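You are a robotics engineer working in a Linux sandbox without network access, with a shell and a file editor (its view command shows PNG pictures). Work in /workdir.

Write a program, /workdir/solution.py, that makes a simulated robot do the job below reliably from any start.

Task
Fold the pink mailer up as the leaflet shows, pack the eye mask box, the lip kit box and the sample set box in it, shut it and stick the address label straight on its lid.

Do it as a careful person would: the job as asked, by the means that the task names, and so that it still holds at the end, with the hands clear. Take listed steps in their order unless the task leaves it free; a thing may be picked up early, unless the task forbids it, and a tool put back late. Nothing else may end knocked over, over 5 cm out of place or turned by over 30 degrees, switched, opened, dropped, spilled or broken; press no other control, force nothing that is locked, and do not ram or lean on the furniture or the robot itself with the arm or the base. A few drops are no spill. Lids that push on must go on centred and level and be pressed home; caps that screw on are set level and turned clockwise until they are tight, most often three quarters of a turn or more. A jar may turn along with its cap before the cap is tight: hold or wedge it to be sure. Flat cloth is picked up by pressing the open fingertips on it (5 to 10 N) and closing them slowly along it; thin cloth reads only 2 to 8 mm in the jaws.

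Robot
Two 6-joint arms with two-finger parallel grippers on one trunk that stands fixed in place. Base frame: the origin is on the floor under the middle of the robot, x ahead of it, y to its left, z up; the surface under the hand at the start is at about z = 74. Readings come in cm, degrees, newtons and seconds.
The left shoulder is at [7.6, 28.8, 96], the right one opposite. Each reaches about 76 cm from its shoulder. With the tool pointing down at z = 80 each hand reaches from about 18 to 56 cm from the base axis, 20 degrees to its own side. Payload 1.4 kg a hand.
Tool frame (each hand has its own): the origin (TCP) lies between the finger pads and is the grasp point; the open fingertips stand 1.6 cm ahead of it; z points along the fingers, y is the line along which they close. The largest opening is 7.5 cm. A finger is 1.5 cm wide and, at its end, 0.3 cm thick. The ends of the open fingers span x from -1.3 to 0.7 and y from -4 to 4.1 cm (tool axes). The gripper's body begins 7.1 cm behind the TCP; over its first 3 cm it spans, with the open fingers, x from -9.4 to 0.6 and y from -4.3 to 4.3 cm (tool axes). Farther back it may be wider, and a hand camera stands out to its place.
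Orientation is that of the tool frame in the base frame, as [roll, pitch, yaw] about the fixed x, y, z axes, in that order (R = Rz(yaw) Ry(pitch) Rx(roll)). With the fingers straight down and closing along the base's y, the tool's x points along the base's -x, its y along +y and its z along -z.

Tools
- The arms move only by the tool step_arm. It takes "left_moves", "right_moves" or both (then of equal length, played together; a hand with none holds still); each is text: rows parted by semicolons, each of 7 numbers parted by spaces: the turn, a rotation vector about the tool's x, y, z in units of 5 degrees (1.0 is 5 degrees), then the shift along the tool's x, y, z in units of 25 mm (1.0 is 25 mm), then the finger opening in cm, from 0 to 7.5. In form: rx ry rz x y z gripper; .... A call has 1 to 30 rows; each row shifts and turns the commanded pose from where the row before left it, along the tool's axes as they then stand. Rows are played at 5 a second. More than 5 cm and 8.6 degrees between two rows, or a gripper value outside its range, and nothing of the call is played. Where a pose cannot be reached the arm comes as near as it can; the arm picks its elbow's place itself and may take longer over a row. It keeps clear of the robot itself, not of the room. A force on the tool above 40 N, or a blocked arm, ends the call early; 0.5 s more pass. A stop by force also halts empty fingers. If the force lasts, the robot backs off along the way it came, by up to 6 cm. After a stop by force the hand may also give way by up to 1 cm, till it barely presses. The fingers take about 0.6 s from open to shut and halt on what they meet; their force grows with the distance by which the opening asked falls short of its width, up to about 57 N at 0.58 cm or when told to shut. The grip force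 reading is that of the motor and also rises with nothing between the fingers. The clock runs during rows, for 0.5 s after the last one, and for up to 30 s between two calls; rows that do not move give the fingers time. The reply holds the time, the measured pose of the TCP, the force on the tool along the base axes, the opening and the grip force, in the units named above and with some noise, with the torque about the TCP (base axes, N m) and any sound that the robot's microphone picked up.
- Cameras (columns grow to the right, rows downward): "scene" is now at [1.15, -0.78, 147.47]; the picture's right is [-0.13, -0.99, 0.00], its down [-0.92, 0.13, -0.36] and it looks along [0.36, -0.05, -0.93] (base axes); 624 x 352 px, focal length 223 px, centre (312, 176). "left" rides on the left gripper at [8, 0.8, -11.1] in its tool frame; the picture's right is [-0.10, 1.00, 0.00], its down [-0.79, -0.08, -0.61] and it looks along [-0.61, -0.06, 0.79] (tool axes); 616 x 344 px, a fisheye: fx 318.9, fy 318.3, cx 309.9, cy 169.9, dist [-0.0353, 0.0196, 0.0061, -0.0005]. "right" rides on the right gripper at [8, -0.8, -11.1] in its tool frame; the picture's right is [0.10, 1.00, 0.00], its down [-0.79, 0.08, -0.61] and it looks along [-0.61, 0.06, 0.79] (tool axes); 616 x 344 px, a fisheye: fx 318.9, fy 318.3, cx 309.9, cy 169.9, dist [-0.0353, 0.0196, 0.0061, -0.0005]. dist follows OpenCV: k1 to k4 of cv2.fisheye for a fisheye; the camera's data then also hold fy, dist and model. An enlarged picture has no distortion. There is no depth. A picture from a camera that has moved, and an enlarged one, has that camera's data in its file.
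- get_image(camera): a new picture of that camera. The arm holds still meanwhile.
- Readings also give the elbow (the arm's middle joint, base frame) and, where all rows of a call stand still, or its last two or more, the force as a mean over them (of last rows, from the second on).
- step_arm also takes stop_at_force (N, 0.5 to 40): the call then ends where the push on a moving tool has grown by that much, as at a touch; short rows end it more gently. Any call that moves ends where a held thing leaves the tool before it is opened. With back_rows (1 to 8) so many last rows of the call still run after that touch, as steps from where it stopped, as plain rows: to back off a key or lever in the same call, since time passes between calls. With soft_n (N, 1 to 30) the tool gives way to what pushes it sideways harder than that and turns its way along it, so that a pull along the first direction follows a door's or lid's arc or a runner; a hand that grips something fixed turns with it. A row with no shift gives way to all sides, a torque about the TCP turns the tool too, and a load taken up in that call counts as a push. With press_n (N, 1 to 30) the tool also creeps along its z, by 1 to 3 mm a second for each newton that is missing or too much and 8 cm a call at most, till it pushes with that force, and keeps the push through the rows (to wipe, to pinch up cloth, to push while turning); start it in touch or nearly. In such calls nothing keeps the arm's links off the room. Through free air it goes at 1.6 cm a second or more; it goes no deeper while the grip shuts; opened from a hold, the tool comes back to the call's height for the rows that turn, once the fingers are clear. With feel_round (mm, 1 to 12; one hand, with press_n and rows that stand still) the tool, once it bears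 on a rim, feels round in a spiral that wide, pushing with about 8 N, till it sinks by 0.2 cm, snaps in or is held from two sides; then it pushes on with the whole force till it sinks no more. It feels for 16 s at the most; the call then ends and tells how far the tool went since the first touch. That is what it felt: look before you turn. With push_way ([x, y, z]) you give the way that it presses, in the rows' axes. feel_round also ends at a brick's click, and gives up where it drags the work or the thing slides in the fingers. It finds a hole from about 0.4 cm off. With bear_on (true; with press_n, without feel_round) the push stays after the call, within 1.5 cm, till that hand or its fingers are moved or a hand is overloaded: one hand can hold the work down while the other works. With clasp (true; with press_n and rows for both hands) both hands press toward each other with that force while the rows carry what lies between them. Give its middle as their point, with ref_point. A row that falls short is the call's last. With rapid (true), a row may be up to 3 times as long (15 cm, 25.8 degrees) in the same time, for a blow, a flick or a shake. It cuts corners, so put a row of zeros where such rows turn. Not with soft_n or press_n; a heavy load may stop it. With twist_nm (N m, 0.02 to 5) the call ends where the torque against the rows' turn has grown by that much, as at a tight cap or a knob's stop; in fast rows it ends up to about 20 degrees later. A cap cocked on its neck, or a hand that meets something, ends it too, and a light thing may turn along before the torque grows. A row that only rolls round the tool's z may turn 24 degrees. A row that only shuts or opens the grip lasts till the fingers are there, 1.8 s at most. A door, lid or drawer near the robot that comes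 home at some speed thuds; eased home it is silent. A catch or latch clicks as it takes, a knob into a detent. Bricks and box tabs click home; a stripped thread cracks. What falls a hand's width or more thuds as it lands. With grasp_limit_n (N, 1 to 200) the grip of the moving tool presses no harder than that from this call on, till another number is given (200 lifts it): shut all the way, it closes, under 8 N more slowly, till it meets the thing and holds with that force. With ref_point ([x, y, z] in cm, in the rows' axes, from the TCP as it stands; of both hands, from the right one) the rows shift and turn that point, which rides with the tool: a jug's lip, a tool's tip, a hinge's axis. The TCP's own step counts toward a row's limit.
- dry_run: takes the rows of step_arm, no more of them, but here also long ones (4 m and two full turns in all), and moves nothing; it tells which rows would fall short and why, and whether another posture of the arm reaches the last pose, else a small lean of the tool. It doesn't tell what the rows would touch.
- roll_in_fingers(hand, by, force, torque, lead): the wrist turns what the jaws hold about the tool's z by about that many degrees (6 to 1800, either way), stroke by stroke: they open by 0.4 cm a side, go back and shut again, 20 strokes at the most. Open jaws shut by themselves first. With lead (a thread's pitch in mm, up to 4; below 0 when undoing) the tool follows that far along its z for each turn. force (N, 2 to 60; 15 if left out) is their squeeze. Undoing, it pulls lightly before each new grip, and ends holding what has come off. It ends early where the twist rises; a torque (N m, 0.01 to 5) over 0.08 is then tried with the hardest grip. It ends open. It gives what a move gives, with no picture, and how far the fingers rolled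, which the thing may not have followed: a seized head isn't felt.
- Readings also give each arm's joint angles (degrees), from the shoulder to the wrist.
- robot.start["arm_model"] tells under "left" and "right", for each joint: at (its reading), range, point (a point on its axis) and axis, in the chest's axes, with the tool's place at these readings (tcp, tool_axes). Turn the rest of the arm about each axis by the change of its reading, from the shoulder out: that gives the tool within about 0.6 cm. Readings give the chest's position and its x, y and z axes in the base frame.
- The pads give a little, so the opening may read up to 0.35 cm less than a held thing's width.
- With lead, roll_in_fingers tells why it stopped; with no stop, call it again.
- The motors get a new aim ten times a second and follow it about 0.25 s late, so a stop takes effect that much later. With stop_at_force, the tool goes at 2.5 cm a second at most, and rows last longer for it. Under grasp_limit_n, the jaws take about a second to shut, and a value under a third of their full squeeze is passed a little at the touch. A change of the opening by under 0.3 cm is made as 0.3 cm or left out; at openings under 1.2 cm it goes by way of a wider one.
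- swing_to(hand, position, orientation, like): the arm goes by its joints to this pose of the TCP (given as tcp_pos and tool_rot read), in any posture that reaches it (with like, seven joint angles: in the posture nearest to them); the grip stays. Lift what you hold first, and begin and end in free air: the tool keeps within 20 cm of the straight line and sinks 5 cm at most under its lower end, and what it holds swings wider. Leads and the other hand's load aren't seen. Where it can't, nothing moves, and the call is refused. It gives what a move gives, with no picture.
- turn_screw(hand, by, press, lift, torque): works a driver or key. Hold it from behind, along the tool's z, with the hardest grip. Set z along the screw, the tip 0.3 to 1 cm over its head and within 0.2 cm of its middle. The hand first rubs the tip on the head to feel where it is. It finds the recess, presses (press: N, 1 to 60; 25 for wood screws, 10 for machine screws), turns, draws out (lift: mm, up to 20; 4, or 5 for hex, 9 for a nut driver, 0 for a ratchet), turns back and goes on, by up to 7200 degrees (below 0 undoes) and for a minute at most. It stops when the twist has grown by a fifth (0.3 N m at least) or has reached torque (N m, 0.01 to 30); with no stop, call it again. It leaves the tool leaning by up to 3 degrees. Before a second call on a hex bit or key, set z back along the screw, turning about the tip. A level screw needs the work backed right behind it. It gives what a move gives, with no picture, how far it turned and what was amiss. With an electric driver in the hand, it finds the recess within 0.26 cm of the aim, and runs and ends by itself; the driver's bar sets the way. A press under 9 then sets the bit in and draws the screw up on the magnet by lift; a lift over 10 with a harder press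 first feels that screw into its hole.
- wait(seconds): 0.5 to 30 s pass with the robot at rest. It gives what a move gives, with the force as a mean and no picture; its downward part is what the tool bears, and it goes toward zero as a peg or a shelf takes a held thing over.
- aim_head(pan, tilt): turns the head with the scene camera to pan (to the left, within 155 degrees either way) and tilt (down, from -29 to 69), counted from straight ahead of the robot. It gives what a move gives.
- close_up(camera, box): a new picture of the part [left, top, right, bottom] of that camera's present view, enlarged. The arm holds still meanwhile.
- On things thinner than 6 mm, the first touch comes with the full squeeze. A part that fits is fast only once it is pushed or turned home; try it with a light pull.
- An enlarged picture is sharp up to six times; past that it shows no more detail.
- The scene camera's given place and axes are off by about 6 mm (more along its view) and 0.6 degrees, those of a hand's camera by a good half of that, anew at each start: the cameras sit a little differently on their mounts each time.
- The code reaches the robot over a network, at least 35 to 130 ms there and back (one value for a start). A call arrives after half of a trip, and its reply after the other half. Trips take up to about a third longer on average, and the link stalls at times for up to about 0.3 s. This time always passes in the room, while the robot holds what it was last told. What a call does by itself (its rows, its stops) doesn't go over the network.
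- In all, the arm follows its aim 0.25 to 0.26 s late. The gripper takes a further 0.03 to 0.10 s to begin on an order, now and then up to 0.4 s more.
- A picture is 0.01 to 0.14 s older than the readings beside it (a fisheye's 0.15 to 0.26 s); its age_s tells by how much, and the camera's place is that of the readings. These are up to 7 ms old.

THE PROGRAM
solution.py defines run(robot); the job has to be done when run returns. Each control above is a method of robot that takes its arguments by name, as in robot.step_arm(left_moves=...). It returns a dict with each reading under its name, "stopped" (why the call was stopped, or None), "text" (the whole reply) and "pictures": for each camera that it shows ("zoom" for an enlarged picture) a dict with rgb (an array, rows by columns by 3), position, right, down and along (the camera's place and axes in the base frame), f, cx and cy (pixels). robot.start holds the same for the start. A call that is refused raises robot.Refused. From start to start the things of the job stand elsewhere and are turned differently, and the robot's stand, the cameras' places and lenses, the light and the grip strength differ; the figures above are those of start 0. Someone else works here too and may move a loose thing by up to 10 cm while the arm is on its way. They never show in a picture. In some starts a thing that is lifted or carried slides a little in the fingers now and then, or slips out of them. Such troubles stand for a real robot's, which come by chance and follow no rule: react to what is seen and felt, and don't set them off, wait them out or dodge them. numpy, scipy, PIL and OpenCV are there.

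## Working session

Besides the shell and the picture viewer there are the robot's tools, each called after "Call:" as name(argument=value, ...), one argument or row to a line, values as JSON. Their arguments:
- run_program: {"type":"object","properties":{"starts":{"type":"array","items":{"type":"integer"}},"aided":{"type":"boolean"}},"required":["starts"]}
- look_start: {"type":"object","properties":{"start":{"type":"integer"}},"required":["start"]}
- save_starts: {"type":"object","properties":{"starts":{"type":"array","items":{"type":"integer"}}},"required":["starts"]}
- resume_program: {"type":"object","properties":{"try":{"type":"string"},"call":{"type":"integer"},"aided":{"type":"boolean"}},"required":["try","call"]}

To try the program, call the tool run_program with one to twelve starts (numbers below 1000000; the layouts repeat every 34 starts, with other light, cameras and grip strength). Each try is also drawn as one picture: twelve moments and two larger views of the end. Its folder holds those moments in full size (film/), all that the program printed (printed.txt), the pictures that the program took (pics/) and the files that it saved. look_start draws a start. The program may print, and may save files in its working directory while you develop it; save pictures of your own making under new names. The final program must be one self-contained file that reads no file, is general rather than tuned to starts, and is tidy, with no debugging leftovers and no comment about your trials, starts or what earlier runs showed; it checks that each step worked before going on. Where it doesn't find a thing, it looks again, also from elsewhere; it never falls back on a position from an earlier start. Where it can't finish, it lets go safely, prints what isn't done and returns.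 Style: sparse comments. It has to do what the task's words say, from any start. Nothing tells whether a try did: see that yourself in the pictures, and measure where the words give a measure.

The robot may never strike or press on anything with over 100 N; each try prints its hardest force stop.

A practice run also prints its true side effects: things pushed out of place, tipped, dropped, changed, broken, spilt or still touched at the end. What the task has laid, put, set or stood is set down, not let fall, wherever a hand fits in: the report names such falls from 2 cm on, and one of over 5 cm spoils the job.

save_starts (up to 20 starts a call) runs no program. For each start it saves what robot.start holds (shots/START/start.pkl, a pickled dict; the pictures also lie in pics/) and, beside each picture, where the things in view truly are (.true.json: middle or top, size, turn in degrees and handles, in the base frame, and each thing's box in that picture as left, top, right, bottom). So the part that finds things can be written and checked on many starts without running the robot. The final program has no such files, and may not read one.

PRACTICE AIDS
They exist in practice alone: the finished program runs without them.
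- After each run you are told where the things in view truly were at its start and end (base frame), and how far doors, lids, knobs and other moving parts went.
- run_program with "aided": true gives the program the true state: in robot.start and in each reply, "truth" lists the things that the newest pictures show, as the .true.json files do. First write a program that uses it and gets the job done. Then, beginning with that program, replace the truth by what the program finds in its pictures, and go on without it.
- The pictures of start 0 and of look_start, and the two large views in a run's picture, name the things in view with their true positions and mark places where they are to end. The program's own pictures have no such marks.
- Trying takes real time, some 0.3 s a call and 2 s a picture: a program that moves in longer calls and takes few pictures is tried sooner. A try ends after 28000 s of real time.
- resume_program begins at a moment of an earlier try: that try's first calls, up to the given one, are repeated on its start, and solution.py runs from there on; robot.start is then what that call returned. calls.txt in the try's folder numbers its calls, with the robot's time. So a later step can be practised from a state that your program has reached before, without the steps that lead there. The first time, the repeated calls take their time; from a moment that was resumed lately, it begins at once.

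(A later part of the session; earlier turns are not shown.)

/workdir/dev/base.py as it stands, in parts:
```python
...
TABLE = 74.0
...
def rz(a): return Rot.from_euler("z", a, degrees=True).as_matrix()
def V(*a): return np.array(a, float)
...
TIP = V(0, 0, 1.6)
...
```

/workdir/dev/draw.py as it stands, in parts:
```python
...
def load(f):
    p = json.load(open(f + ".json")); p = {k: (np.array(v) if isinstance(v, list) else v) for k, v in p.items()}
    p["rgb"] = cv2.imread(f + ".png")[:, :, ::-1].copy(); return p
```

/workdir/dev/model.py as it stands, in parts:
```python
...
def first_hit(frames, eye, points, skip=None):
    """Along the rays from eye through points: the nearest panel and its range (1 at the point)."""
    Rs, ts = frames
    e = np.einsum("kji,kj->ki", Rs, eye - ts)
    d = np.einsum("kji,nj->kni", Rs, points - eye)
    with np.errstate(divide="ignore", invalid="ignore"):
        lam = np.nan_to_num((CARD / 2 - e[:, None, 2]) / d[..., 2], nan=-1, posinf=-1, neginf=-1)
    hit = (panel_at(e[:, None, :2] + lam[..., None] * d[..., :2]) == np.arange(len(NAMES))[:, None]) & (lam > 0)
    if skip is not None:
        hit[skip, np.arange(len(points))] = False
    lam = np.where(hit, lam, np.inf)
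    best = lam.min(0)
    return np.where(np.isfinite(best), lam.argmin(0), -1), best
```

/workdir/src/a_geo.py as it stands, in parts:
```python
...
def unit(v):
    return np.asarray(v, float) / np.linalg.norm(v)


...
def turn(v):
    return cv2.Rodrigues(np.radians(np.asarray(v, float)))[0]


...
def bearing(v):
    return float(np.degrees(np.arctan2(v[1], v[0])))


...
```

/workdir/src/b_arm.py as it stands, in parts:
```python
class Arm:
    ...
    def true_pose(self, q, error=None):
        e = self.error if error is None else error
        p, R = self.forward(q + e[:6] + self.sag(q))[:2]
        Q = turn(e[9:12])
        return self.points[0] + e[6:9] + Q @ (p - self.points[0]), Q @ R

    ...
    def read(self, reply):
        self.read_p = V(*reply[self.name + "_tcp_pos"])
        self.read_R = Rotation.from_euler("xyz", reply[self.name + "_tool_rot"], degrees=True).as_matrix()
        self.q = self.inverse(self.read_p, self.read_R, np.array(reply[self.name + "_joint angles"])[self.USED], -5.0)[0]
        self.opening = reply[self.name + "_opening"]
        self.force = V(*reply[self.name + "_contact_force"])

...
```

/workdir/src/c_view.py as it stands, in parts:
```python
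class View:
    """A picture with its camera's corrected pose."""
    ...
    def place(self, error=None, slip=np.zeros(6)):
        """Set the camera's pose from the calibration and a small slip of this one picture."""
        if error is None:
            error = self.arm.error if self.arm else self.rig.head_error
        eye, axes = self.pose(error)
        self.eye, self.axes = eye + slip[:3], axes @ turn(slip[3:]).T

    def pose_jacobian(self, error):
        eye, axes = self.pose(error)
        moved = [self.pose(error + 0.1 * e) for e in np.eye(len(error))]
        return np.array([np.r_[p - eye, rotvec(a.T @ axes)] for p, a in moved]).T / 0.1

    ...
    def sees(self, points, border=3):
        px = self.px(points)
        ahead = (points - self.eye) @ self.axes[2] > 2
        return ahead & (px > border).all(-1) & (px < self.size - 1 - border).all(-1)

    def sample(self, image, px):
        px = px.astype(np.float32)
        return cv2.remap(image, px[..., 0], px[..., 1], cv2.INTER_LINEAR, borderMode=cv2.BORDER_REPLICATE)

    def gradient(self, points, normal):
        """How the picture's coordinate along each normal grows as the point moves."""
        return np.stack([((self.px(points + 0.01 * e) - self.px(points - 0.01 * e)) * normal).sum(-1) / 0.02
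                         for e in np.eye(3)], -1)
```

View /workdir/m1.png

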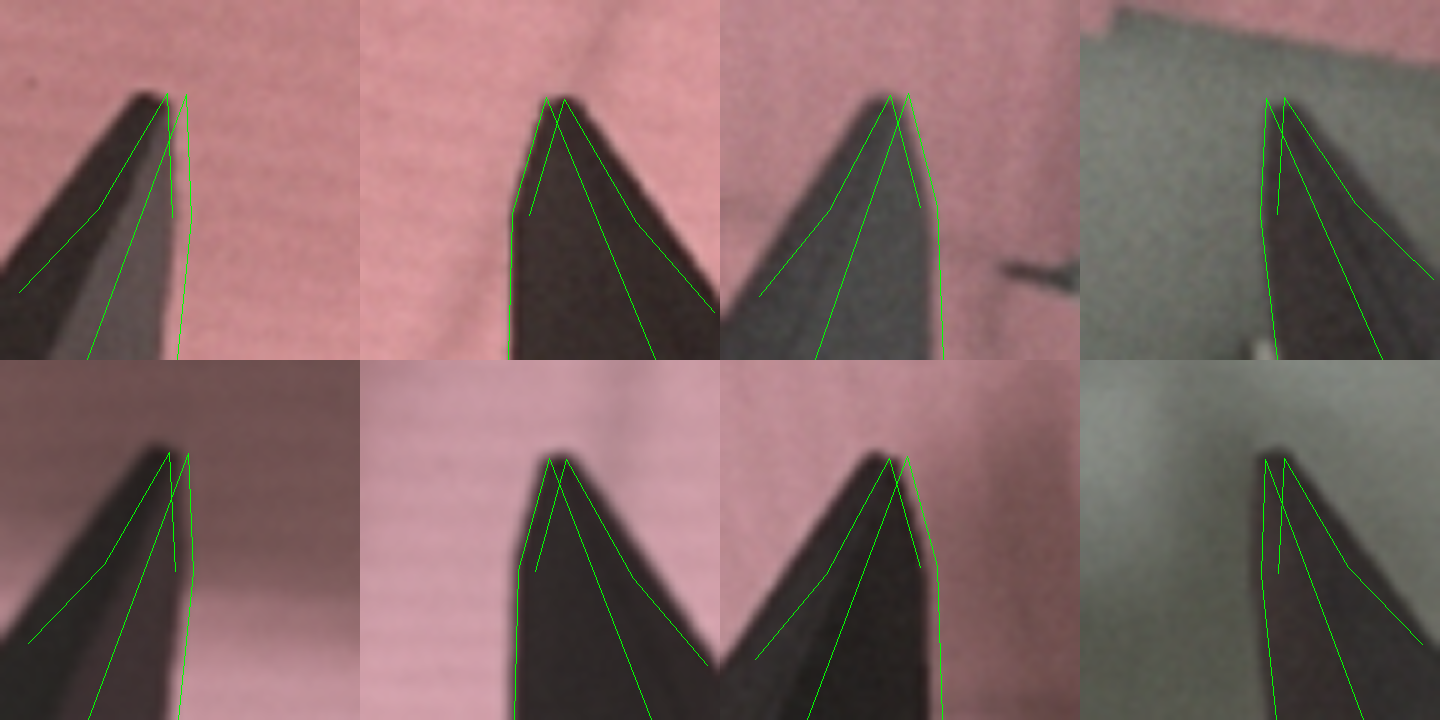

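```bash
cd /workdir; cat > src/d_model.py <<'EOF'
# The blank in flat coordinates: u along the floor, v towards the lid, z up from the table.
CARD = 0.3
WALL = 6.3


def _panels():
    ear = [(8.98, 6.25), (14.1, 6.25), (14.42, 6.6), (14.42, 10.4), (12.0, 11.72), (8.98, 11.98)]
    wing = [(8.18, 12.4), (9.3, 12.7), (10.4, 13.35), (11.5, 14.35), (12.5, 15.7), (13.5, 17.3),
            (13.5, 21.25), (8.18, 23.0)]
    tuck = [(7.72, 23.64), (7.72, 27.3), (7.55, 28.1), (7.1, 28.75), (6.5, 29.17), (5.7, 29.32)]

    def flip(outline, a, b=1):
        return [(a * u, b * v) for u, v in outline]

    def both(outline):
        return outline + flip(outline, -1)[::-1]

    # name: parent, point on the crease, its axis, outline
    out = {"floor": (None, (0, 0), (1, 0), both([(9.33, -5.9), (9.33, 5.9)])),
           "front": ("floor", (0, -5.9), (-1, 0),
                     both([(9.0, -5.9), (9.0, -12.12), (1.05, -12.12), (0.85, -11.5), (0.35, -11.1)])),
           "back": ("floor", (0, 5.9), (1, 0), both([(9.0, 5.9), (9.0, 12.19)])),
           "lid": ("back", (0, 12.19), (1, 0), both([(8.18, 12.19), (8.18, 23.64)])),
           "tuck": ("lid", (0, 23.64), (1, 0), both(tuck))}
    for side, k in (("R", 1), ("L", -1)):
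        for name, parent, u, outline in (
                ("outer", "floor", 9.33, [(9.33, -6.0), (15.63, -6.0), (15.63, 6.0), (9.33, 6.0)]),
                ("top", "outer" + side, 15.63, [(15.63, -5.6), (16.31, -5.6), (16.31, 5.6), (15.63, 5.6)]),
                ("inner", "top" + side, 16.31, [(16.31, -5.6), (22.42, -5.3), (22.42, 5.3), (16.31, 5.6)]),
                ("earF", "front", 8.98, flip(ear, 1, -1)), ("earB", "back", 8.98, ear), ("wing", "lid", 8.18, wing)):
            out[name + side] = (parent, (u * k, 0), (0, -k), flip(outline, k))
    return out


PANELS = _panels()
NAMES = list(PANELS)


def _carries():
    """carries[i, j]: the crease of panel i moves panel j."""
    out = np.eye(len(NAMES), dtype=bool)
    for j, name in enumerate(NAMES[1:], 1):
        out[:, j] |= out[:, NAMES.index(PANELS[name][0])]
    return out


def _layout():
    ids = np.full((1000, 1000), -1, np.int8)
    for i, name in enumerate(NAMES):
        mask = np.zeros(ids.shape, np.uint8)
        cv2.fillPoly(mask, [np.round((np.array(PANELS[name][3]) + (25, 15)) * 320).astype(np.int32)], 1, shift=4)
        ids[mask > 0] = i
    return ids


CARRIES = _carries()
LAYOUT = _layout()


def panel_at(uv):
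    cell = np.clip(np.round((uv + (25, 15)) * 20), 0, 999).astype(int)
    return LAYOUT[cell[..., 1], cell[..., 0]]


def _edge_samples(step=0.6):
    """Rows of: panel, u, v, outward direction, the panel across the crease or -1."""
    rows = []
    for i, name in enumerate(NAMES):
        outline = np.array(PANELS[name][3])
        for a, b in zip(outline, np.roll(outline, -1, 0)):
            count = max(1, int(np.linalg.norm(b - a) / step))
            normal = unit([(b - a)[1], (a - b)[0]])
            for t in (np.arange(count) + 0.5) / count:
                p = a + (b - a) * t
                out = normal if panel_at(p - 0.15 * normal) == i else -normal
                other = int(panel_at(p + 0.12 * out))
                joined = other >= 0 and (PANELS[NAMES[other]][0] == name or PANELS[name][0] == NAMES[other])
                rows.append((i, *p, *out, other if joined else -1))
    return np.array(rows)


EDGES = _edge_samples()


class Mailer:
    """Pose of the mailer's floor and the angles of its creases."""

    def __init__(self, R, t, angles=None):
        self.R, self.t = R, np.array(t, float)
        self.angles = {**dict.fromkeys(NAMES[1:], 0.0), **(angles or {})}
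        frames = {"floor": (self.R, self.t)}
        self.pivots, self.axes = np.zeros((2, len(NAMES), 3))
        for i, name in enumerate(NAMES[1:], 1):
            parent, point, axis, _ = PANELS[name]
            pivot, Q = V(*point, CARD / 2), turn(V(*axis, 0) * self.angles[name])
            R, t = frames[parent]
            frames[name] = R @ Q, t + R @ (pivot - Q @ pivot)
            self.pivots[i], self.axes[i] = R @ pivot + t, R @ V(*axis, 0)
        self.Rs, self.ts = (np.array(part) for part in zip(*frames.values()))

    @classmethod
    def lying(cls, x, y, yaw, angles=None):
        return cls(rz(yaw), V(x, y, TABLE), angles)

    def __call__(self, u, v, z=0.0):
        return self.t + self.R @ V(u, v, z)

    def __getitem__(self, crease):
        return self.angles[crease]

    def local(self, points):
        return (np.asarray(points) - self.t) @ self.R

    @property
    def yaw(self):
        return bearing(self.R[:, 0])

    def bent(self, **angles):
        return Mailer(self.R, self.t, {**self.angles, **angles})

    def on(self, panel, u, v, z=CARD / 2):
        i = NAMES.index(panel)
        return self.Rs[i] @ V(u, v, z) + self.ts[i]

    def first_hit(self, eye, points, skip=None):
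        """Along the rays from the eye through the points: the nearest panel and its range (1 at the point)."""
        start = np.einsum("kji,kj->ki", self.Rs, eye - self.ts)
        way = (points - eye) @ self.Rs
        reach = (CARD / 2 - start[:, None, 2]) / np.where(np.abs(way[..., 2]) < 1e-6, 1e-6, way[..., 2])
        hit = panel_at(start[:, None, :2] + reach[..., None] * way[..., :2]) == np.arange(len(NAMES))[:, None]
        if skip is not None:
            hit[skip, np.arange(len(points))] = False
        reach = np.where(hit & (reach > 0), reach, np.inf)
        best = reach.min(0)
        return np.where(np.isfinite(best), reach.argmin(0), -1), best


EOF
cat > src/e_fit.py <<'EOF'
Matches = namedtuple("Matches", "panel points normal offset scale tried")


def edge_matches(view, m, reach):
    """The model's visible edges and how far from them (px) the picture shows them, within reach (cm)."""
    k = EDGES[:, 0].astype(int)
    Rs, ts = m.Rs[k], m.ts[k]
    facing = np.sign(((view.eye - ts) * Rs[:, :, 2]).sum(1))
    points = np.einsum("nij,nj->ni", Rs, np.c_[EDGES[:, 1:3], CARD / 2 * (1 + facing)]) + ts
    outward = np.einsum("nij,nj->ni", Rs[:, :, :2], EDGES[:, 3:5])
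    sight = points - view.eye
    dist = np.linalg.norm(sight, axis=1)
    across = np.cross(sight, np.cross(outward, Rs[:, :, 2]))
    across *= (np.sign((across * outward).sum(1)) / (np.linalg.norm(across, axis=1) + 1e-9))[:, None]
    ok = view.sees(points) & (np.abs((Rs[:, :, 2] * sight).sum(1)) > 0.12 * dist)
    ok &= m.first_hit(view.eye, points - 0.15 * outward, k)[1] > 1 - 0.25 / dist
    ok &= np.maximum(*[m.first_hit(view.eye, points + s * across, k)[0] for s in (0.35, 0.7)]) < 0
    if not ok.any():
        return None
    k, points, across, dist = k[ok], points[ok], across[ok], dist[ok]
    px = view.px(points)
    along = view.px(points + 0.1 * np.cross(outward, Rs[:, :, 2])[ok]) - px
    normal = along[:, ::-1] * (1, -1) / (np.linalg.norm(along, axis=1)[:, None] + 1e-9)
    normal *= np.sign((normal * (view.px(points + 0.1 * across) - px)).sum(1))[:, None]
    scale = view.pic["f"] / dist
    span = np.clip(reach * scale, 2.5, 45)[:, None]
    steps = np.arange(-int(span.max()) - 6, int(span.max()) + 7)
    line = px[:, None] + steps[None, :, None] * normal[:, None]
    red, light = view.sample(view.red, line), view.sample(view.light, line)
    inside = (line > 0).all(2) & (line < view.size - 1).all(2)
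    s = steps[4:-4]
    slope = red[:, 3:-5] - red[:, 5:-3]
    good = (red[:, :-8] - red[:, 8:] > 0.14) & (np.abs(light[:, :-8] - light[:, 8:]) < 0.45)
    good &= (np.abs(s) <= span) & inside[:, :-8] & inside[:, 8:]
    score = np.where(good, slope * np.exp(-0.5 * (s / span) ** 2), 0)
    row, j = np.arange(len(k)), np.clip(score.argmax(1), 1, len(s) - 2)
    a, b, c = slope[row, j - 1], slope[row, j], slope[row, j + 1]
    found = (score[row, j] > 0.03) & (b >= a) & (b >= c)
    offset = s[j] + np.clip(0.5 * (a - c) / np.minimum(a - 2 * b + c, -1e-6), -0.5, 0.5)
    return Matches(k[found], points[found], normal[found], offset[found], scale[found], len(k))


def finger_tips(view):
    """Each open fingertip in the tool frame and where the hand's camera shows it."""
    out = []
    p, R = view.arm.true_pose(view.q)
    for k in (-1, 1):
        tip = V(0.6, k * (view.opening / 2 + 0.15), 1.62)
        x, y = np.round(view.px(p + R @ tip)).astype(int) - 28
        patch = cv2.resize(view.rgb[y:y + 56, x:x + 56, 0], None, fx=4, fy=4, interpolation=cv2.INTER_CUBIC)
        finger, ground = np.percentile(patch[-24:], 15), np.median(patch[:40])
        count, labels, stats, _ = cv2.connectedComponentsWithStats((patch < (finger + ground) / 2).astype(np.uint8))
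        if count < 2 or ground < 1.7 * finger:
            continue
        rows, columns = np.nonzero(labels == 1 + stats[1:, cv2.CC_STAT_AREA].argmax())
        top = rows.min()
        if top > 8 and rows.max() == len(patch) - 1 and np.ptp(columns[rows < top + 12]) < 56:
            out.append((tip, V(x, y) + (V(columns[rows < top + 12].mean(), top) - 1.5) / 4))
    return out


def calibrate_camera(arm, views):
    """Fit the hand camera's mount to the fingertips; returns the arm's prior for further fits."""
    seen = [(view, tip, px) for view in views for tip, px in finger_tips(view)]
    info = np.diag(arm.SPREAD ** -2.0)

    def misses(error):
        out = []
        for view, tip, px in seen:
            view.place(error)
            p, R = arm.true_pose(view.q, error)
            out.extend(view.px(p + R @ tip) - px)
        return np.array(out)

    if len(seen) >= 2:
        miss = misses(arm.error)
        J = np.stack([misses(arm.error + 0.1 * e) - miss for e in np.eye(len(info))], 1) / 0.1
        keep = np.ones(len(miss))
        for _ in range(4):
            weight = keep / keep.sum() * 4 / 1.2 ** 2
            H = info + J.T @ (J * weight[:, None])
            step = -np.linalg.solve(H, J.T @ (weight * miss))
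            keep = 1 / (1 + ((miss + J @ step) / 2) ** 2) ** 2
        arm.error, info = arm.error + step, H
    return arm.error.copy(), info


Fit = namedtuple("Fit", "mailer share count spread")


def fit_mailer(views, start, shift=1.5, spin=4.0, free=None, priors=None, reaches=(2.5, 1.8, 1.2, 0.8, 0.5, 0.35)):
    """Fit the mailer's pose and its free creases {name: spread} to the views.

    With priors {arm or None: (mean, information)}, the calibration of those cameras is fitted too.
    """
    free, priors = free or {}, priors or {}
    creases = [NAMES.index(name) for name in free]
    slips = [V(.1, .1, .1, .2, .2, .2) if view.arm else V(.03, .03, .03, .02, .02, .02) for view in views]
    spread = np.r_[shift, shift, 0.03, 0.1, 0.1, spin, list(free.values()), np.concatenate(slips)]
    own, first, blocks = 6 + len(free), len(spread), {}
    for key, (mean, _) in priors.items():
        blocks[key], first = slice(first, first + len(mean)), first + len(mean)
    info, x = np.zeros((first, first)), np.zeros(first)
    info[:len(spread), :len(spread)] = np.diag(spread ** -2.0)
    for key, block in blocks.items():
        info[block, block] = priors[key][1]
    camera = [view.pose_jacobian(priors[view.arm][0]) if view.arm in priors else None for view in views]

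    def state():
        for i, view in enumerate(views):
            error = priors[view.arm][0] + x[blocks[view.arm]] if view.arm in priors else None
            view.place(error, x[own + 6 * i:own + 6 * i + 6])
        angles = {name: start[name] + change for name, change in zip(free, x[6:])}
        return Mailer(turn(x[3:6]) @ start.R, start.t + x[:3], {**start.angles, **angles})

    for reach in reaches:
        m, rows, offsets, scales, tried = state(), [], [], [], 0
        for i, view in enumerate(views):
            e = edge_matches(view, m, reach)
            if not e or not len(e.panel):
                continue
            g = view.gradient(e.points, e.normal)
            J = np.zeros((len(g), len(x)))
            J[:, :6] = np.c_[g, np.radians(np.cross(e.points - m.t, g))]
            for j, c in enumerate(creases):
                J[:, 6 + j] = np.radians(np.cross(e.points - m.pivots[c], g) @ m.axes[c]) * CARRIES[c, e.panel]
            J[:, own + 6 * i:own + 6 * i + 6] = moved = -np.c_[g, np.radians(np.cross(e.points - view.eye, g))]
            if camera[i] is not None:
                J[:, blocks[view.arm]] = moved @ camera[i]
            rows.append(J)
            offsets.append(e.offset)
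            scales.append(e.scale)
            tried += e.tried
        if not rows:
            return Fit(start, 0.0, 0, dict(free))
        J, offset, scale = np.vstack(rows), np.concatenate(offsets), np.concatenate(scales)
        step = np.zeros(len(x))
        for _ in range(6):
            weight = 1 / (1 + ((offset - J @ step) / np.maximum(0.35 * reach * scale, 1.2)) ** 2) ** 2
            weight /= 1.5 ** 2 + (0.12 * scale) ** 2
            H = J.T @ (J * weight[:, None]) + info
            step = np.linalg.solve(H, J.T @ (weight * offset) - info @ x)
        x += step
    m = state()
    for key, block in blocks.items():
        if key:
            key.error = priors[key][0] + x[block]
        else:
            views[0].rig.head_error = priors[key][0] + x[block]
    close = int((np.abs(offset - J @ step) < np.maximum(1.5, 0.15 * scale)).sum())
    return Fit(m, close / tried, close, dict(zip(free, np.sqrt(np.diag(np.linalg.inv(H)))[6:])))


class Plan:
    """The view warped onto a level plane, as seen from straight above."""

    def __init__(self, view, z, x_range, y_range, step):
        xs, ys = np.arange(*x_range, step), np.arange(*y_range, step)
        self.origin, self.step = V(xs[0], ys[0]), step
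        self.points = np.stack([*np.meshgrid(xs, ys), np.full((len(ys), len(xs)), z)], -1)
        self.seen = view.sees(self.points, 1)
        px = view.px(self.points)
        self.red, self.blue, self.light = (view.sample(image, px) for image in (view.red, view.blue, view.light))

    def xy(self, cell):
        return self.origin + self.step * np.asarray(cell, float)


def table_colour(view):
    plan = Plan(view, TABLE, (25, 60), (-45, 30), 1.0)
    grey = plan.seen & (np.abs(plan.red) < 0.2) & (np.abs(plan.blue) < 0.25) & (plan.light > 4.2)
    return [np.median(image[grey]) for image in (plan.red, plan.blue, plan.light)]


def find_blank(view):
    """Coarse pose of the flat blank and the share of it that shows pink."""
    plan = Plan(view, TABLE + CARD, (-10, 100), (-65, 70), 0.5)
    red, blue, light = table_colour(view)
    pink = plan.seen & (plan.red - red > 0.2) & (plan.red - red < 0.9) & (plan.blue - blue > -0.08)
    bare = plan.seen & ~pink & (plan.light > light - 0.5)
    evidence = pink.astype(np.float32) - bare
    grid = np.stack(np.meshgrid(*[np.arange(-31, 31.1, 0.5)] * 2), -1)
    best = (-np.inf,)
    for yaw in range(-180, 180, 3):
        shape = (panel_at(grid @ rz(yaw)[:2, :2]) >= 0).astype(np.float32)
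        _, score, _, cell = cv2.minMaxLoc(cv2.matchTemplate(evidence, shape, cv2.TM_CCORR))
        best = max(best, (score / shape.sum(), *(plan.xy(cell) + 31), yaw))
    return Mailer.lying(*best[1:]), best[0]


EOF
cat > dev/dbg.py <<'EOF'
import pickle, json, time
np.set_printoptions(suppress=True,linewidth=200,precision=2)
TRUE={"front wall":"front","back wall":"back","lid":"lid","tuck flap":"tuck"}
for s_,k_ in (("left","L"),("right","R")):
    for a_,b_ in (("outer wall","outer"),("wall top","top"),("inner wall","inner"),("front ear","earF"),("back ear","earB"),("lid wing","wing")): TRUE[s_+" "+a_]=b_+k_
def things(r):
    t=r.get("truth") or []
    return t.get("things",[]) if isinstance(t,dict) else t
def truth(r):
    out={}
    for t in things(r):
        if "now" in t and t["name"][12:] in TRUE: out[TRUE[t["name"][12:]]]=t["now"]
        if t["name"]=="pink mailer": out["M"]=(t["centre"],t["yaw"],t["tilt"])
    return out
def draw(view,m,color=(0,255,0),im=None):
    if im is None: im=np.ascontiguousarray(view.pic["rgb"][:,:,::-1]).copy()
    for i,n in enumerate(NAMES):
        poly=np.array(PANELS[n][3]); pts=np.concatenate([np.linspace(a,b,8) for a,b in zip(poly,np.roll(poly,-1,0))])
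        P=np.c_[pts,np.full(len(pts),0.15)]@m.Rs[i].T+m.ts[i]
        if ((P-view.eye)@view.axes[2]).min()<0.5: continue
        cv2.polylines(im,[np.round(view.px(P)*8).astype(np.int32)],True,color,1,cv2.LINE_AA,3)
    return im
def sheet(ims,cols,name,size=(624,352)):
    ims=[cv2.resize(i,size,interpolation=cv2.INTER_AREA) for i in ims]; ims+=[ims[0]*0]*(-len(ims)%cols)
    cv2.imwrite(name,np.vstack([np.hstack(ims[i:i+cols]) for i in range(0,len(ims),cols)]))
class Fake:
    def __init__(s,start): s.start=start
EOF
cat > dev/t.py <<'EOF'
for f in ('a_geo','b_arm','c_view','d_model','e_fit'): exec(open(f'src/{f}.py').read())
exec(open('dev/dbg.py').read())
for s in range(34):
    st=pickle.load(open(f'shots/{s}/start.pkl','rb')); rig=Rig(Fake(st)); v=View(rig.scene,rig)
    t=time.time(); m,sc=find_blank(v); f=fit_mailer([v],m)
    T=[x for x in json.load(open(f'shots/{s}/pics/000_scene.true.json'))['things'] if x['name']=='pink mailer']
    print(s,round(sc,2),f.mailer.t,round(f.mailer.yaw,1),round(f.share,2),T and (T[0]['centre'],T[0]['yaw']),round(time.time()-t,2),np.array(table_colour(v)))
def setq(rig,o):
    h=o['h']; arm=rig.arms[h]; p,R=o['pose']
    g=float([l for l in o['text'].split('\n') if l.startswith(h+'_opening')][0].split(':')[1])
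    arm.read({h+'_tcp_pos':p,h+'_tool_rot':Rotation.from_matrix(R).as_euler('xyz',degrees=True),h+'_joint angles':o['q'],h+'_opening':g,h+'_contact_force':[0,0,0]})
    return View(o['pic'],rig,arm)
for s in (13,15):
    st,o=pickle.load(open(f'runs/015_start{s}/cal.pkl','rb'))
    def cal(idx):
        rig=Rig(Fake(st)); v=View(rig.scene,rig); m=fit_mailer([v],find_blank(v)[0]).mailer
        vs=[setq(rig,o[i]) for i in idx]
        pri={a:calibrate_camera(a,[w for w in vs if w.arm is a and w.opening>7]) for a in rig.arms.values()}
        pri[None]=(np.zeros(6),np.diag(rig.HEAD_SPREAD**-2))
        t=time.time(); f=fit_mailer([v]+vs,m,priors=pri)
        print(s,len(idx),f.mailer.t,round(f.mailer.yaw,2),round(f.share,2),round(time.time()-t,1),'head',rig.head_error)
        for a in rig.arms.values(): print('   ',a.error,'tips',pri[a][0][12:15])
        return rig,f.mailer
    rig,m=cal(range(64)); print(truth(st)['M'])
    qs={h:[setq(rig,x).q for x in o if x['h']==h] for h in HANDS}
    tips=lambda rig,m,h: np.array([m.local(p+R@TIP) for q in qs[h] for p,R in [rig.arms[h].true_pose(q)]])
    for idx in ([0,2,7,32,34,39],[0,2,7,9,13,32,34,39,41,45]):
        r2,m2=cal(idx)
        for h in HANDS: d=tips(r2,m2,h)-tips(rig,m,h); print('   diff',h,d.mean(0),d.std(0))
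EOF
python3 dev/t.py
```

```text
0 0.8 [29.62  6.49 73.99] -103.5 0.55 ([30.8, 7.3, 74.1], -103.0) 0.37 [ 0.01 -0.07  4.87]
1 0.94 [44.12 11.65 74.01] -94.3 0.72 ([44.4, 11.6, 74.1], -94.0) 0.36 [ 0.02 -0.07  4.78]
2 0.8 [37.55 -0.76 74.  ] -75.4 0.64 ([37.9, -0.3, 74.1], -75.0) 0.37 [-0.01 -0.03  4.86]
3 0.83 [41.75  2.12 74.01] 123.4 0.5 ([41.5, 2.6, 74.1], 124.0) 0.39 [ 0.01 -0.05  4.74]
4 0.94 [35.55 -6.05 74.  ] -90.7 0.89 ([36.6, -5.0, 74.1], -91.0) 0.38 [-0.02 -0.01  4.97]
5 0.87 [32.81 -3.28 74.01] -108.6 0.63 ([33.0, -2.2, 74.1], -109.0) 0.38 [ 0.02 -0.04  4.92]
6 0.78 [24.39  6.6  74.01] -94.2 0.47 ([23.9, 6.5, 74.1], -94.0) 0.39 [ 0.02 -0.02  4.93]
7 0.96 [31.24 10.99 74.01] -86.4 0.65 ([31.3, 10.9, 74.1], -86.0) 0.41 [ 0.03 -0.06  5.09]
8 0.67 [46.69 -4.8  74.01] -6.3 0.66 ([46.8, -4.6, 74.1], -7.0) 0.39 [-0.01 -0.05  4.89]
9 0.71 [44.    4.69 73.99] -77.6 0.58 ([43.9, 5.1, 74.1], -77.0) 0.38 [ 0.05 -0.1   4.97]
10 0.96 [33.91 20.07 74.01] -98.4 0.77 ([34.0, 19.6, 74.1], -98.0) 0.38 [-0.07 -0.04  4.99]
11 0.94 [32.26  8.59 74.01] -101.5 0.69 ([31.9, 8.6, 74.1], -102.0) 0.39 [ 0.12 -0.13  4.88]
12 0.83 [38.99  5.07 74.  ] -126.7 0.72 ([38.6, 5.5, 74.1], -127.0) 0.37 [-0.01 -0.09  4.87]
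13 0.99 [41.37  0.8  74.01] -96.5 0.71 ([41.2, 1.5, 74.1], -96.0) 0.39 [ 0.01 -0.07  4.98]
14 0.97 [36.52  6.15 74.01] -109.5 0.66 ([36.2, 5.7, 74.1], -109.0) 0.43 [ 0.05 -0.09  4.84]
15 0.84 [35.81  5.8  74.  ] -76.4 0.49 ([35.6, 5.3, 74.1], -76.0) 0.41 [-0.02 -0.03  5.02]
16 0.83 [37.94  1.87 74.  ] -109.2 0.7 ([38.5, 1.8, 74.1], -108.0) 0.4 [ 0.02 -0.08  4.79]
17 0.66 [39.72  6.49 74.  ] -66.3 0.62 ([41.2, 6.6, 74.1], -66.0) 0.38 [-0.01 -0.02  4.85]
18 0.75 [33.55 -4.58 74.01] -95.2 0.62 ([34.5, -5.0, 74.1], -96.0) 0.37 [ 0.03 -0.08  4.96]
19 0.87 [43.04 10.9  74.  ] -98.3 0.74 ([42.2, 10.4, 74.1], -98.0) 0.38 [-0.02 -0.04  5.12]
20 0.96 [41.63 10.76 74.01] -104.9 0.8 ([41.3, 9.6, 74.1], -104.0) 0.38 [-0.01 -0.03  4.87]
21 0.74 [40.37 -8.1  74.  ] -91.5 0.43 ([40.5, -7.6, 74.1], -91.0) 0.38 [-0.02 -0.04  4.92]
22 0.78 [35.72  2.53 73.99] -106.5 0.64 ([35.6, 2.3, 74.1], -107.0) 0.42 [ 0.08 -0.13  5.02]
23 0.64 [41.37  3.26 74.01] -82.3 0.62 ([39.8, 2.9, 74.1], -83.0) 0.38 [ 0.08 -0.13  4.86]
24 0.9 [35.16  9.73 74.01] -118.9 0.69 ([34.4, 8.7, 74.1], -120.0) 0.37 [-0.01 -0.05  4.99]
25 0.97 [37.63 10.94 74.01] -114.8 0.71 ([37.6, 11.8, 74.1], -115.0) 0.36 [-0.01 -0.02  4.88]
26 0.74 [39.44 -3.83 74.  ] -103.6 0.61 ([39.6, -3.4, 74.1], -104.0) 0.39 [-0.02 -0.01  4.84]
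27 0.78 [37.65 15.8  74.  ] -98.6 0.68 ([38.1, 15.7, 74.1], -99.0) 0.38 [-0.01 -0.02  5.18]
28 0.65 [36.35 -2.1  74.  ] -147.1 0.4 ([37.3, -2.6, 74.1], -146.0) 0.38 [-0.01 -0.07  4.93]
29 0.86 [28.12 22.   74.  ] -103.6 0.56 ([28.2, 21.7, 74.1], -104.0) 0.36 [ 0.05 -0.09  4.86]
30 0.66 [39.52  2.82 74.  ] -101.1 0.61 ([39.9, 2.8, 74.1], -101.0) 0.38 [-0.02 -0.07  4.74]
31 0.78 [32.27 -6.65 73.99] -84.0 0.58 ([32.4, -6.9, 74.1], -84.0) 0.39 [-0.02 -0.    4.82]
32 0.76 [ 37.78 -10.27  74.  ] 3.6 0.67 ([38.5, -10.3, 74.1], 4.0) 0.4 [ 0.   -0.07  4.72]
33 0.87 [35.62 11.69 74.  ] -106.5 0.75 ([36.3, 11.3, 74.1], -106.0) 0.42 [ 0.03 -0.02  5.01]
13 64 [41.09  1.6  74.02] -95.97 0.72 4.4 head [-0.2  -0.02  1.28 -0.14 -0.23 -0.55]
    [-0.85  0.24  0.28  0.24 -2.   -2.05  0.3  -0.2  -0.33  0.47 -1.48  0.   -0.06 -0.32 -0.01  0.29 -0.05  0.01] tips [-0.12 -0.4   0.07]
    [ 0.11 -0.99  0.14 -1.57 -0.58  0.97 -0.39  0.06 -0.34 -0.2  -0.48  0.   -0.47 -0.22  0.77 -0.23  0.28  0.16] tips [0.06 0.04 0.08]
([41.2, 1.5, 74.1], -96.0, 0)
13 6 [40.95  1.64 74.02] -96.08 0.75 0.3 head [-0.24  0.05  1.18 -0.16 -0.24 -0.45]
    [-0.37  0.53 -0.07 -0.67 -1.81 -2.01  0.26 -0.15 -0.16  0.23 -0.58  0.   -0.14  0.18 -0.41  0.08 -0.18  0.09] tips [-0.13  0.15 -0.5 ]
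    [ 0.35 -0.73  0.1  -1.83 -0.28  1.1  -0.3   0.   -0.37 -0.01 -0.23  0.   -0.18 -0.13  0.42 -0.06  0.07  0.09] tips [-0.17 -0.1   0.41]
   diff left [ 0.56  0.23 -0.33] [0.07 0.08 0.12]
   diff right [-0.07  0.22 -0.25] [0.03 0.04 0.05]
13 10 [40.85  1.42 74.02] -95.83 0.72 0.5 head [-0.14  0.11  1.13 -0.22 -0.18 -0.65]
    [-0.03  0.97 -0.23 -0.61 -1.65 -1.19  0.32  0.06 -0.25  0.34 -0.81  0.    0.04  0.11 -0.73  0.17 -0.1   0.22] tips [-0.13  0.15 -0.5 ]
    [ 0.29 -0.7  -0.04 -1.57 -0.4   0.87 -0.33 -0.15 -0.43 -0.01 -0.29  0.   -0.21 -0.15  0.45 -0.11  0.1   0.09] tips [-0.17 -0.1   0.41]
   diff left [ 0.3   0.24 -0.58] [0.04 0.14 0.11]
   diff right [-0.09  0.24 -0.25] [0.01 0.02 0.04]
15 64 [35.11  5.58 74.01] -75.67 0.71 4.2 head [ 0.13  0.35  0.97 -0.24 -0.01 -0.74]
    [-0.88 -0.91  0.07  2.43 -1.06  2.85  0.4   0.12 -0.44  0.26 -0.27  0.    0.16  0.22 -0.08  0.13  0.16 -0.04] tips [0.12 0.17 0.05]
    [ 0.99 -0.59  0.05 -1.08  0.71  3.58 -0.35 -0.06 -0.29 -0.09 -0.67  0.   -0.08 -0.14  0.17 -0.1   0.4   0.14] tips [-0.02 -0.09  0.28]
([35.6, 5.3, 74.1], -76.0, 0)
15 6 [35.14  5.6  74.01] -75.73 0.7 0.3 head [ 0.12  0.36  1.   -0.22 -0.   -0.71]
    [-0.9  -0.15  0.41  1.65 -1.23  2.8   0.39  0.01  0.08  0.28 -0.47  0.    0.16  0.17 -0.04 -0.02  0.08 -0.02] tips [0.09 0.17 0.08]
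    [ 0.86 -0.5  -0.01 -1.2   0.77  3.48 -0.34  0.05 -0.16 -0.12 -0.43  0.    0.04 -0.12  0.09  0.05  0.21  0.07] tips [-0.03 -0.11  0.26]
   diff left [ 0.09 -0.13  0.05] [0.03 0.04 0.07]
   diff right [-0.01  0.1  -0.03] [0.01 0.01 0.03]
15 10 [35.19  5.54 74.01] -75.81 0.69 0.5 head [ 0.14  0.34  0.99 -0.21  0.04 -0.64]
    [-0.99 -0.45  0.03  2.22 -1.2   2.56  0.35  0.04 -0.22  0.21 -0.47  0.    0.15  0.2  -0.01  0.13  0.09  0.01] tips [0.09 0.17 0.08]
    [ 0.78 -0.49  0.01 -1.09  0.71  3.57 -0.31  0.03 -0.21 -0.12 -0.57  0.    0.02 -0.12  0.09  0.01  0.3   0.07] tips [-0.03 -0.11  0.26]
   diff left [-0.01 -0.07  0.09] [0.03 0.02 0.03]
   diff right [ 0.    0.09 -0.03] [0.01 0.01 0.02]
```

```bash
cd /workdir; cat > dev/t2.py <<'EOF'
src=open('dev/t.py').read()
exec(src[:src.index('for s in range(34)')]); exec(src[src.index('def setq'):src.index('for s in (13,15)')])
for s in (13,15):
    st,o=pickle.load(open(f'runs/015_start{s}/cal.pkl','rb'))
    rig=Rig(Fake(st))
    for h in HANDS:
        out=[]
        for x in o:
            if x['h']!=h: continue
            v=setq(rig,x)
            if v.opening<7: continue
            p,R=v.arm.true_pose(v.q)
            out.append([(int(np.sign(t[1])),*np.round(px-v.px(p+R@t),1)) for t,px in finger_tips(v)])
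        print(s,h,[[tuple(map(float,b)) for b in a] for a in out])
EOF
python3 dev/t2.py
```

```text
13 left [[(-1.0, 6.8, -2.5), (1.0, -15.2, -17.0)], [(1.0, -5.7, -8.0)], [(-1.0, 7.2, -2.3), (1.0, 9.9, -1.6)], [(-1.0, 7.0, -3.1), (1.0, 9.9, -1.7)], [(-1.0, 7.6, -2.8), (1.0, 9.9, -2.1)], [(-1.0, 6.8, -2.3), (1.0, 9.2, -1.6)], [(-1.0, 8.1, -2.8), (1.0, 10.2, -2.1)], [(-1.0, 6.7, -3.1), (1.0, 9.6, -1.5)], [(-1.0, 6.5, -2.1), (1.0, 9.3, -1.3)], [(-1.0, 8.0, -2.4), (1.0, 11.1, -2.1)], [(-1.0, 6.7, -2.3), (1.0, 9.4, -1.5)]]
13 right [[(-1.0, -1.7, 1.7), (1.0, 10.0, 1.6)], [(-1.0, -0.5, 1.8), (1.0, 11.0, 1.7)], [(-1.0, -0.9, 2.2), (1.0, -8.5, -14.6)], [(-1.0, -1.6, 2.0), (1.0, 9.8, 2.1)], [(-1.0, -1.8, 2.0), (1.0, 10.2, 1.9)], [(-1.0, -0.9, 1.8), (1.0, 10.8, 2.1)], [(-1.0, -1.0, 2.2), (1.0, 10.9, 2.2)], [(-1.0, -1.5, 2.0), (1.0, 10.1, 2.3)], [(-1.0, -1.2, 1.7)], [(-1.0, -1.7, 1.7), (1.0, 9.7, 2.4)], [(1.0, 10.1, 2.7)]]
15 left [[(-1.0, -3.6, 3.4), (1.0, -12.4, -8.3)], [(-1.0, -3.2, 2.8), (1.0, -3.4, 2.9)], [(-1.0, -2.8, 1.1), (1.0, -8.7, -8.0)], [(-1.0, -2.9, 3.2)], [(-1.0, -3.1, 2.9), (1.0, -4.0, 2.8)], [(-1.0, -2.9, 3.2), (1.0, -3.6, 3.4)], [(-1.0, -3.4, 2.5), (1.0, -3.9, 3.1)], [(-1.0, -2.6, 4.3)], [(-1.0, -3.2, 3.0)], [(-1.0, -3.4, 3.4), (1.0, -3.8, 3.6)], [(-1.0, -3.0, 3.5), (1.0, -3.4, 3.3)]]
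15 right [[(-1.0, 0.6, 2.5), (1.0, 3.9, 2.4)], [(1.0, 3.7, 2.8)], [(-1.0, 0.6, 3.9), (1.0, 4.1, 3.3)], [(-1.0, 0.4, 4.1), (1.0, 3.5, 3.4)], [(-1.0, 0.3, 2.8), (1.0, 3.8, 2.6)], [(-1.0, 0.6, 2.7), (1.0, 3.6, 2.9)], [(-1.0, 0.2, 3.9), (1.0, 3.7, 2.6)], [(-1.0, 0.2, 3.0), (1.0, 3.4, 3.0)], [(-1.0, 0.5, 2.2), (1.0, 23.6, -2.3)], [(-1.0, -2.9, -5.6), (1.0, 3.9, 2.9)], [(-1.0, 0.4, 3.9), (1.0, 3.2, 3.9)]]
```

```bash
cd /workdir; python3 - <<'EOF'
import re
s=open('src/e_fit.py').read()
a=s.index('def finger_tips'); b=s.index('Fit = namedtuple')
s=s[:a]+'''def fingertip(view, k):
    """Where a hand's camera shows the end of an open finger against an even background, or None."""
    p, R = view.arm.true_pose(view.q)
    x, y = np.round(view.px(p + R @ V(0.6, k * 3.9, 1.62))).astype(int) - 28
    patch = cv2.resize(view.rgb[y:y + 56, x:x + 56, 0], None, fx=4, fy=4, interpolation=cv2.INTER_CUBIC)
    finger, ground = np.percentile(patch[-24:], 15), np.median(patch[:40])
    count, labels, stats, _ = cv2.connectedComponentsWithStats((patch < (finger + ground) / 2).astype(np.uint8))
    if count < 2 or ground < 1.7 * finger:
        return None
    rows, columns = np.nonzero(labels == 1 + stats[1:, cv2.CC_STAT_AREA].argmax())
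    top = rows.min()
    end = columns[rows < top + 12]
    around = patch[max(0, top - 40):max(1, top - 12), max(0, end.min() - 24):end.max() + 24]
    if top < 30 or rows.max() < len(patch) - 1 or np.ptp(end) > 48 or around.min() < 0.8 * ground:
        return None
    return V(x, y) + (V(end.mean(), top) - 1.5) / 4


def calibrate_camera(arm, views):
    """Fit the hand camera's mount to the fingertips: the arm's errors and their information matrix."""
    info = np.diag(arm.SPREAD ** -2.0)
    seen = {k: [px for px in (fingertip(view, k) for view in views) if px is not None] for k in (-1, 1)}
    seen = {k: np.median(px, 0) for k, px in seen.items() if px}
    if not seen:
        return arm.error, info

    def misses(error):
        views[0].place(error)
        p, R = arm.true_pose(views[0].q, error)
        return np.concatenate([views[0].px(p + R @ V(0.6, k * 3.9, 1.62)) - px for k, px in seen.items()])

    miss = misses(arm.error)
    J = np.stack([misses(arm.error + 0.1 * e) - miss for e in np.eye(len(info))], 1) / 0.1
    info = info + J.T @ J
    return arm.error - np.linalg.solve(info, J.T @ miss), info


'''+s[b:]
open('src/e_fit.py','w').write(s)
t=open('dev/t.py').read()
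t=t[:t.index('for s in range(34)')]+t[t.index('def setq'):]
open('dev/t3.py','w').write(t)
EOF
python3 dev/t3.py; python3 - <<'EOF'
import json,numpy as np
for s in range(34):
    T={x['name']:x for x in json.load(open(f'/workdir/shots/{s}/pics/000_scene.true.json'))['things']}
    f=lambda n:(tuple(int(round(v)) for v in T[n]['centre'][:2])+(int(T[n]['yaw']),)) if n in T else None
    print(s,*[f(n) for n in ('pink mailer','eye mask box','lip kit box','sample set box','label feeder','mailer leaflet')])
EOF
```

```text
13 64 [41.09  1.6  74.02] -95.97 0.72 4.4 head [-0.2  -0.02  1.29 -0.14 -0.23 -0.55]
    [-0.86  0.24  0.27  0.25 -2.01 -2.09  0.31 -0.2  -0.3   0.47 -1.47  0.   -0.06 -0.33  0.01  0.28 -0.05 -0.01] tips [-0.11 -0.4   0.08]
    [ 0.12 -0.98  0.12 -1.55 -0.59  0.99 -0.39  0.06 -0.35 -0.2  -0.5   0.   -0.49 -0.22  0.78 -0.23  0.28  0.15] tips [-0.41 -0.15  0.81]
([41.2, 1.5, 74.1], -96.0, 0)
13 6 [40.91  1.6  74.02] -95.81 0.73 0.3 head [-0.2   0.08  1.18 -0.18 -0.25 -0.66]
    [-0.75  1.39  0.03 -1.97 -1.96 -1.5   0.37 -0.04 -0.2   0.27 -0.5   0.    0.33  0.18 -1.21 -0.2  -0.2   0.77] tips [ 0.36  0.14 -1.33]
    [ 0.3  -0.9   0.33 -1.8  -0.59  0.87 -0.39 -0.09 -0.25 -0.09 -0.42  0.   -0.37 -0.17  0.72 -0.05  0.1   0.1 ] tips [-0.43 -0.16  0.83]
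   diff left [ 0.31  0.7  -1.05] [0.11 0.13 0.18]
   diff right [ 0.03  0.05 -0.04] [0.01 0.01 0.02]
13 10 [40.86  1.48 74.02] -95.7 0.7 0.5 head [-0.14  0.1   1.12 -0.22 -0.22 -0.73]
    [-0.23  1.29 -0.51 -1.01 -1.69 -0.67  0.36  0.12 -0.24  0.42 -0.5   0.    0.25  0.22 -1.12  0.03 -0.12  0.88] tips [ 0.36  0.14 -1.33]
    [ 0.34 -0.86  0.2  -1.57 -0.48  0.82 -0.37 -0.21 -0.33  0.01 -0.43  0.   -0.38 -0.19  0.71 -0.13  0.15  0.11] tips [-0.43 -0.16  0.83]
   diff left [ 0.31  0.48 -0.91] [0.06 0.17 0.15]
   diff right [ 0.04  0.1  -0.06] [0.01 0.02 0.03]
15 64 [35.11  5.58 74.01] -75.67 0.71 4.5 head [ 0.14  0.36  0.96 -0.23 -0.01 -0.75]
    [-0.86 -0.91  0.07  2.44 -1.06  2.88  0.41  0.13 -0.44  0.25 -0.28  0.    0.16  0.23 -0.07  0.14  0.17 -0.02] tips [0.12 0.19 0.05]
    [ 0.98 -0.59  0.07 -1.09  0.69  3.6  -0.35 -0.06 -0.29 -0.1  -0.67  0.   -0.09 -0.14  0.17 -0.09  0.4   0.14] tips [-0.03 -0.11  0.27]
([35.6, 5.3, 74.1], -76.0, 0)
15 6 [35.16  5.6  74.01] -75.69 0.7 0.3 head [ 0.12  0.36  1.   -0.21 -0.01 -0.74]
    [-0.88 -0.12  0.36  1.68 -1.21  2.83  0.4   0.02  0.09  0.27 -0.47  0.    0.17  0.19 -0.03 -0.01  0.1  -0.03] tips [0.13 0.19 0.05]
    [ 0.81 -0.59  0.08 -1.18  0.75  3.39 -0.35  0.04 -0.19 -0.1  -0.46  0.    0.   -0.1   0.13  0.02  0.22  0.08] tips [-0.04 -0.1   0.28]
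   diff left [ 0.09 -0.12  0.06] [0.03 0.03 0.07]
   diff right [ 0.04  0.06 -0.  ] [0.02 0.02 0.02]
15 10 [35.18  5.53 74.01] -75.8 0.69 0.5 head [ 0.14  0.34  0.98 -0.21  0.05 -0.67]
    [-0.95 -0.47  0.04  2.2  -1.21  2.62  0.36  0.05 -0.22  0.23 -0.45  0.    0.16  0.22 -0.02  0.12  0.1   0.01] tips [0.13 0.19 0.05]
    [ 0.76 -0.56  0.11 -1.12  0.73  3.51 -0.32  0.02 -0.22 -0.07 -0.57  0.   -0.02 -0.1   0.12  0.    0.32  0.07] tips [-0.04 -0.1   0.28]
   diff left [ 0.   -0.06  0.09] [0.03 0.02 0.03]
   diff right [ 0.04  0.06 -0.01] [0.01 0.01 0.01]
0 (31, 7, -103) (32, -27, 145) (26, -44, -168) (51, -23, -83) None None
1 (44, 12, -94) (36, -21, -5) (53, -34, 164) (54, -12, -136) None None
2 (38, 0, -75) (32, -23, -128) (46, -30, -76) (67, -17, 161) None None
3 (42, 3, 124) (24, -31, 8) (45, -27, -180) (55, -25, -53) None None
4 (37, -5, -91) (46, -43, -52) (29, -38, -45) (51, -26, 76) (43, 31, -111) (63, 36, -90)
5 (33, -2, -109) (24, -36, 22) (36, -30, -155) (53, -34, -57) None None
6 (24, 6, -94) (40, -33, -136) (24, -39, -130) (33, -16, 48) None None
7 (31, 11, -86) (52, -9, -11) (30, -30, -5) (46, -24, -78) None None
8 (47, -5, -7) (31, -37, -133) (45, -32, 125) (35, -22, 162) None None
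9 (44, 5, -77) (36, -18, 75) (49, -35, 86) (58, -30, 117) None None
10 (34, 20, -98) (31, -13, 109) (32, -26, -60) (55, -2, 85) None None
11 (32, 9, -102) (34, -26, 163) (39, -15, -117) (58, -20, -55) None None
12 (39, 6, -127) (32, -35, -57) (46, -26, 126) (32, -23, -89) None None
13 (41, 2, -96) (38, -35, 92) (47, -30, 76) (56, -31, -32) (44, 36, -91) (62, 40, -89)
14 (36, 6, -109) (32, -29, -92) (56, -36, -119) (47, -22, 94) None None
15 (36, 5, -76) (37, -26, -53) (51, -26, 109) (56, -16, 99) None None
16 (38, 2, -108) (42, -28, 6) (44, -39, -135) (62, -21, -142) None None
17 (41, 7, -66) (37, -19, 92) (62, -13, -64) (59, -24, 10) None None
18 (34, -5, -96) (49, -32, 175) (36, -50, 131) (28, -38, 145) None None
19 (42, 10, -98) (54, -14, 94) (43, -39, 141) (35, -23, -170) None None
20 (41, 10, -104) (49, -20, -33) (38, -43, -147) (54, -29, 179) (51, 39, -87) None
21 (40, -8, -91) (45, -43, -47) (52, -28, -44) (63, -27, -10) None None
22 (36, 2, -107) (26, -28, -86) (37, -47, 174) (37, -34, 27) None None
23 (40, 3, -83) (34, -31, -110) (35, -45, -157) (50, -29, 48) None None
24 (34, 9, -120) (35, -24, 118) (30, -38, 23) (54, -21, 42) None None
25 (38, 12, -115) (31, -30, -85) (62, -12, -166) (42, -24, -168) None None
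26 (40, -3, -104) (54, -32, 105) (42, -44, -42) (27, -35, -44) None None
27 (38, 16, -99) (49, -7, -161) (32, -20, -113) (62, -26, 149) None None
28 (37, -3, -146) (25, -34, 165) (43, -38, -53) (35, -34, -89) None None
29 (28, 22, -104) (25, -15, -15) (52, -25, 41) (41, -12, -42) None None
30 (40, 3, -101) (63, -18, 13) (62, -38, 35) (52, -30, -93) None None
31 (32, -7, -84) (27, -36, -41) (55, -41, -113) (59, -26, 40) None None
32 (38, -10, 4) (30, -41, 5) (49, -30, -54) (35, -30, 167) None None
33 (36, 11, -106) (60, -13, -96) (27, -39, -107) (32, -27, 175) None None
```

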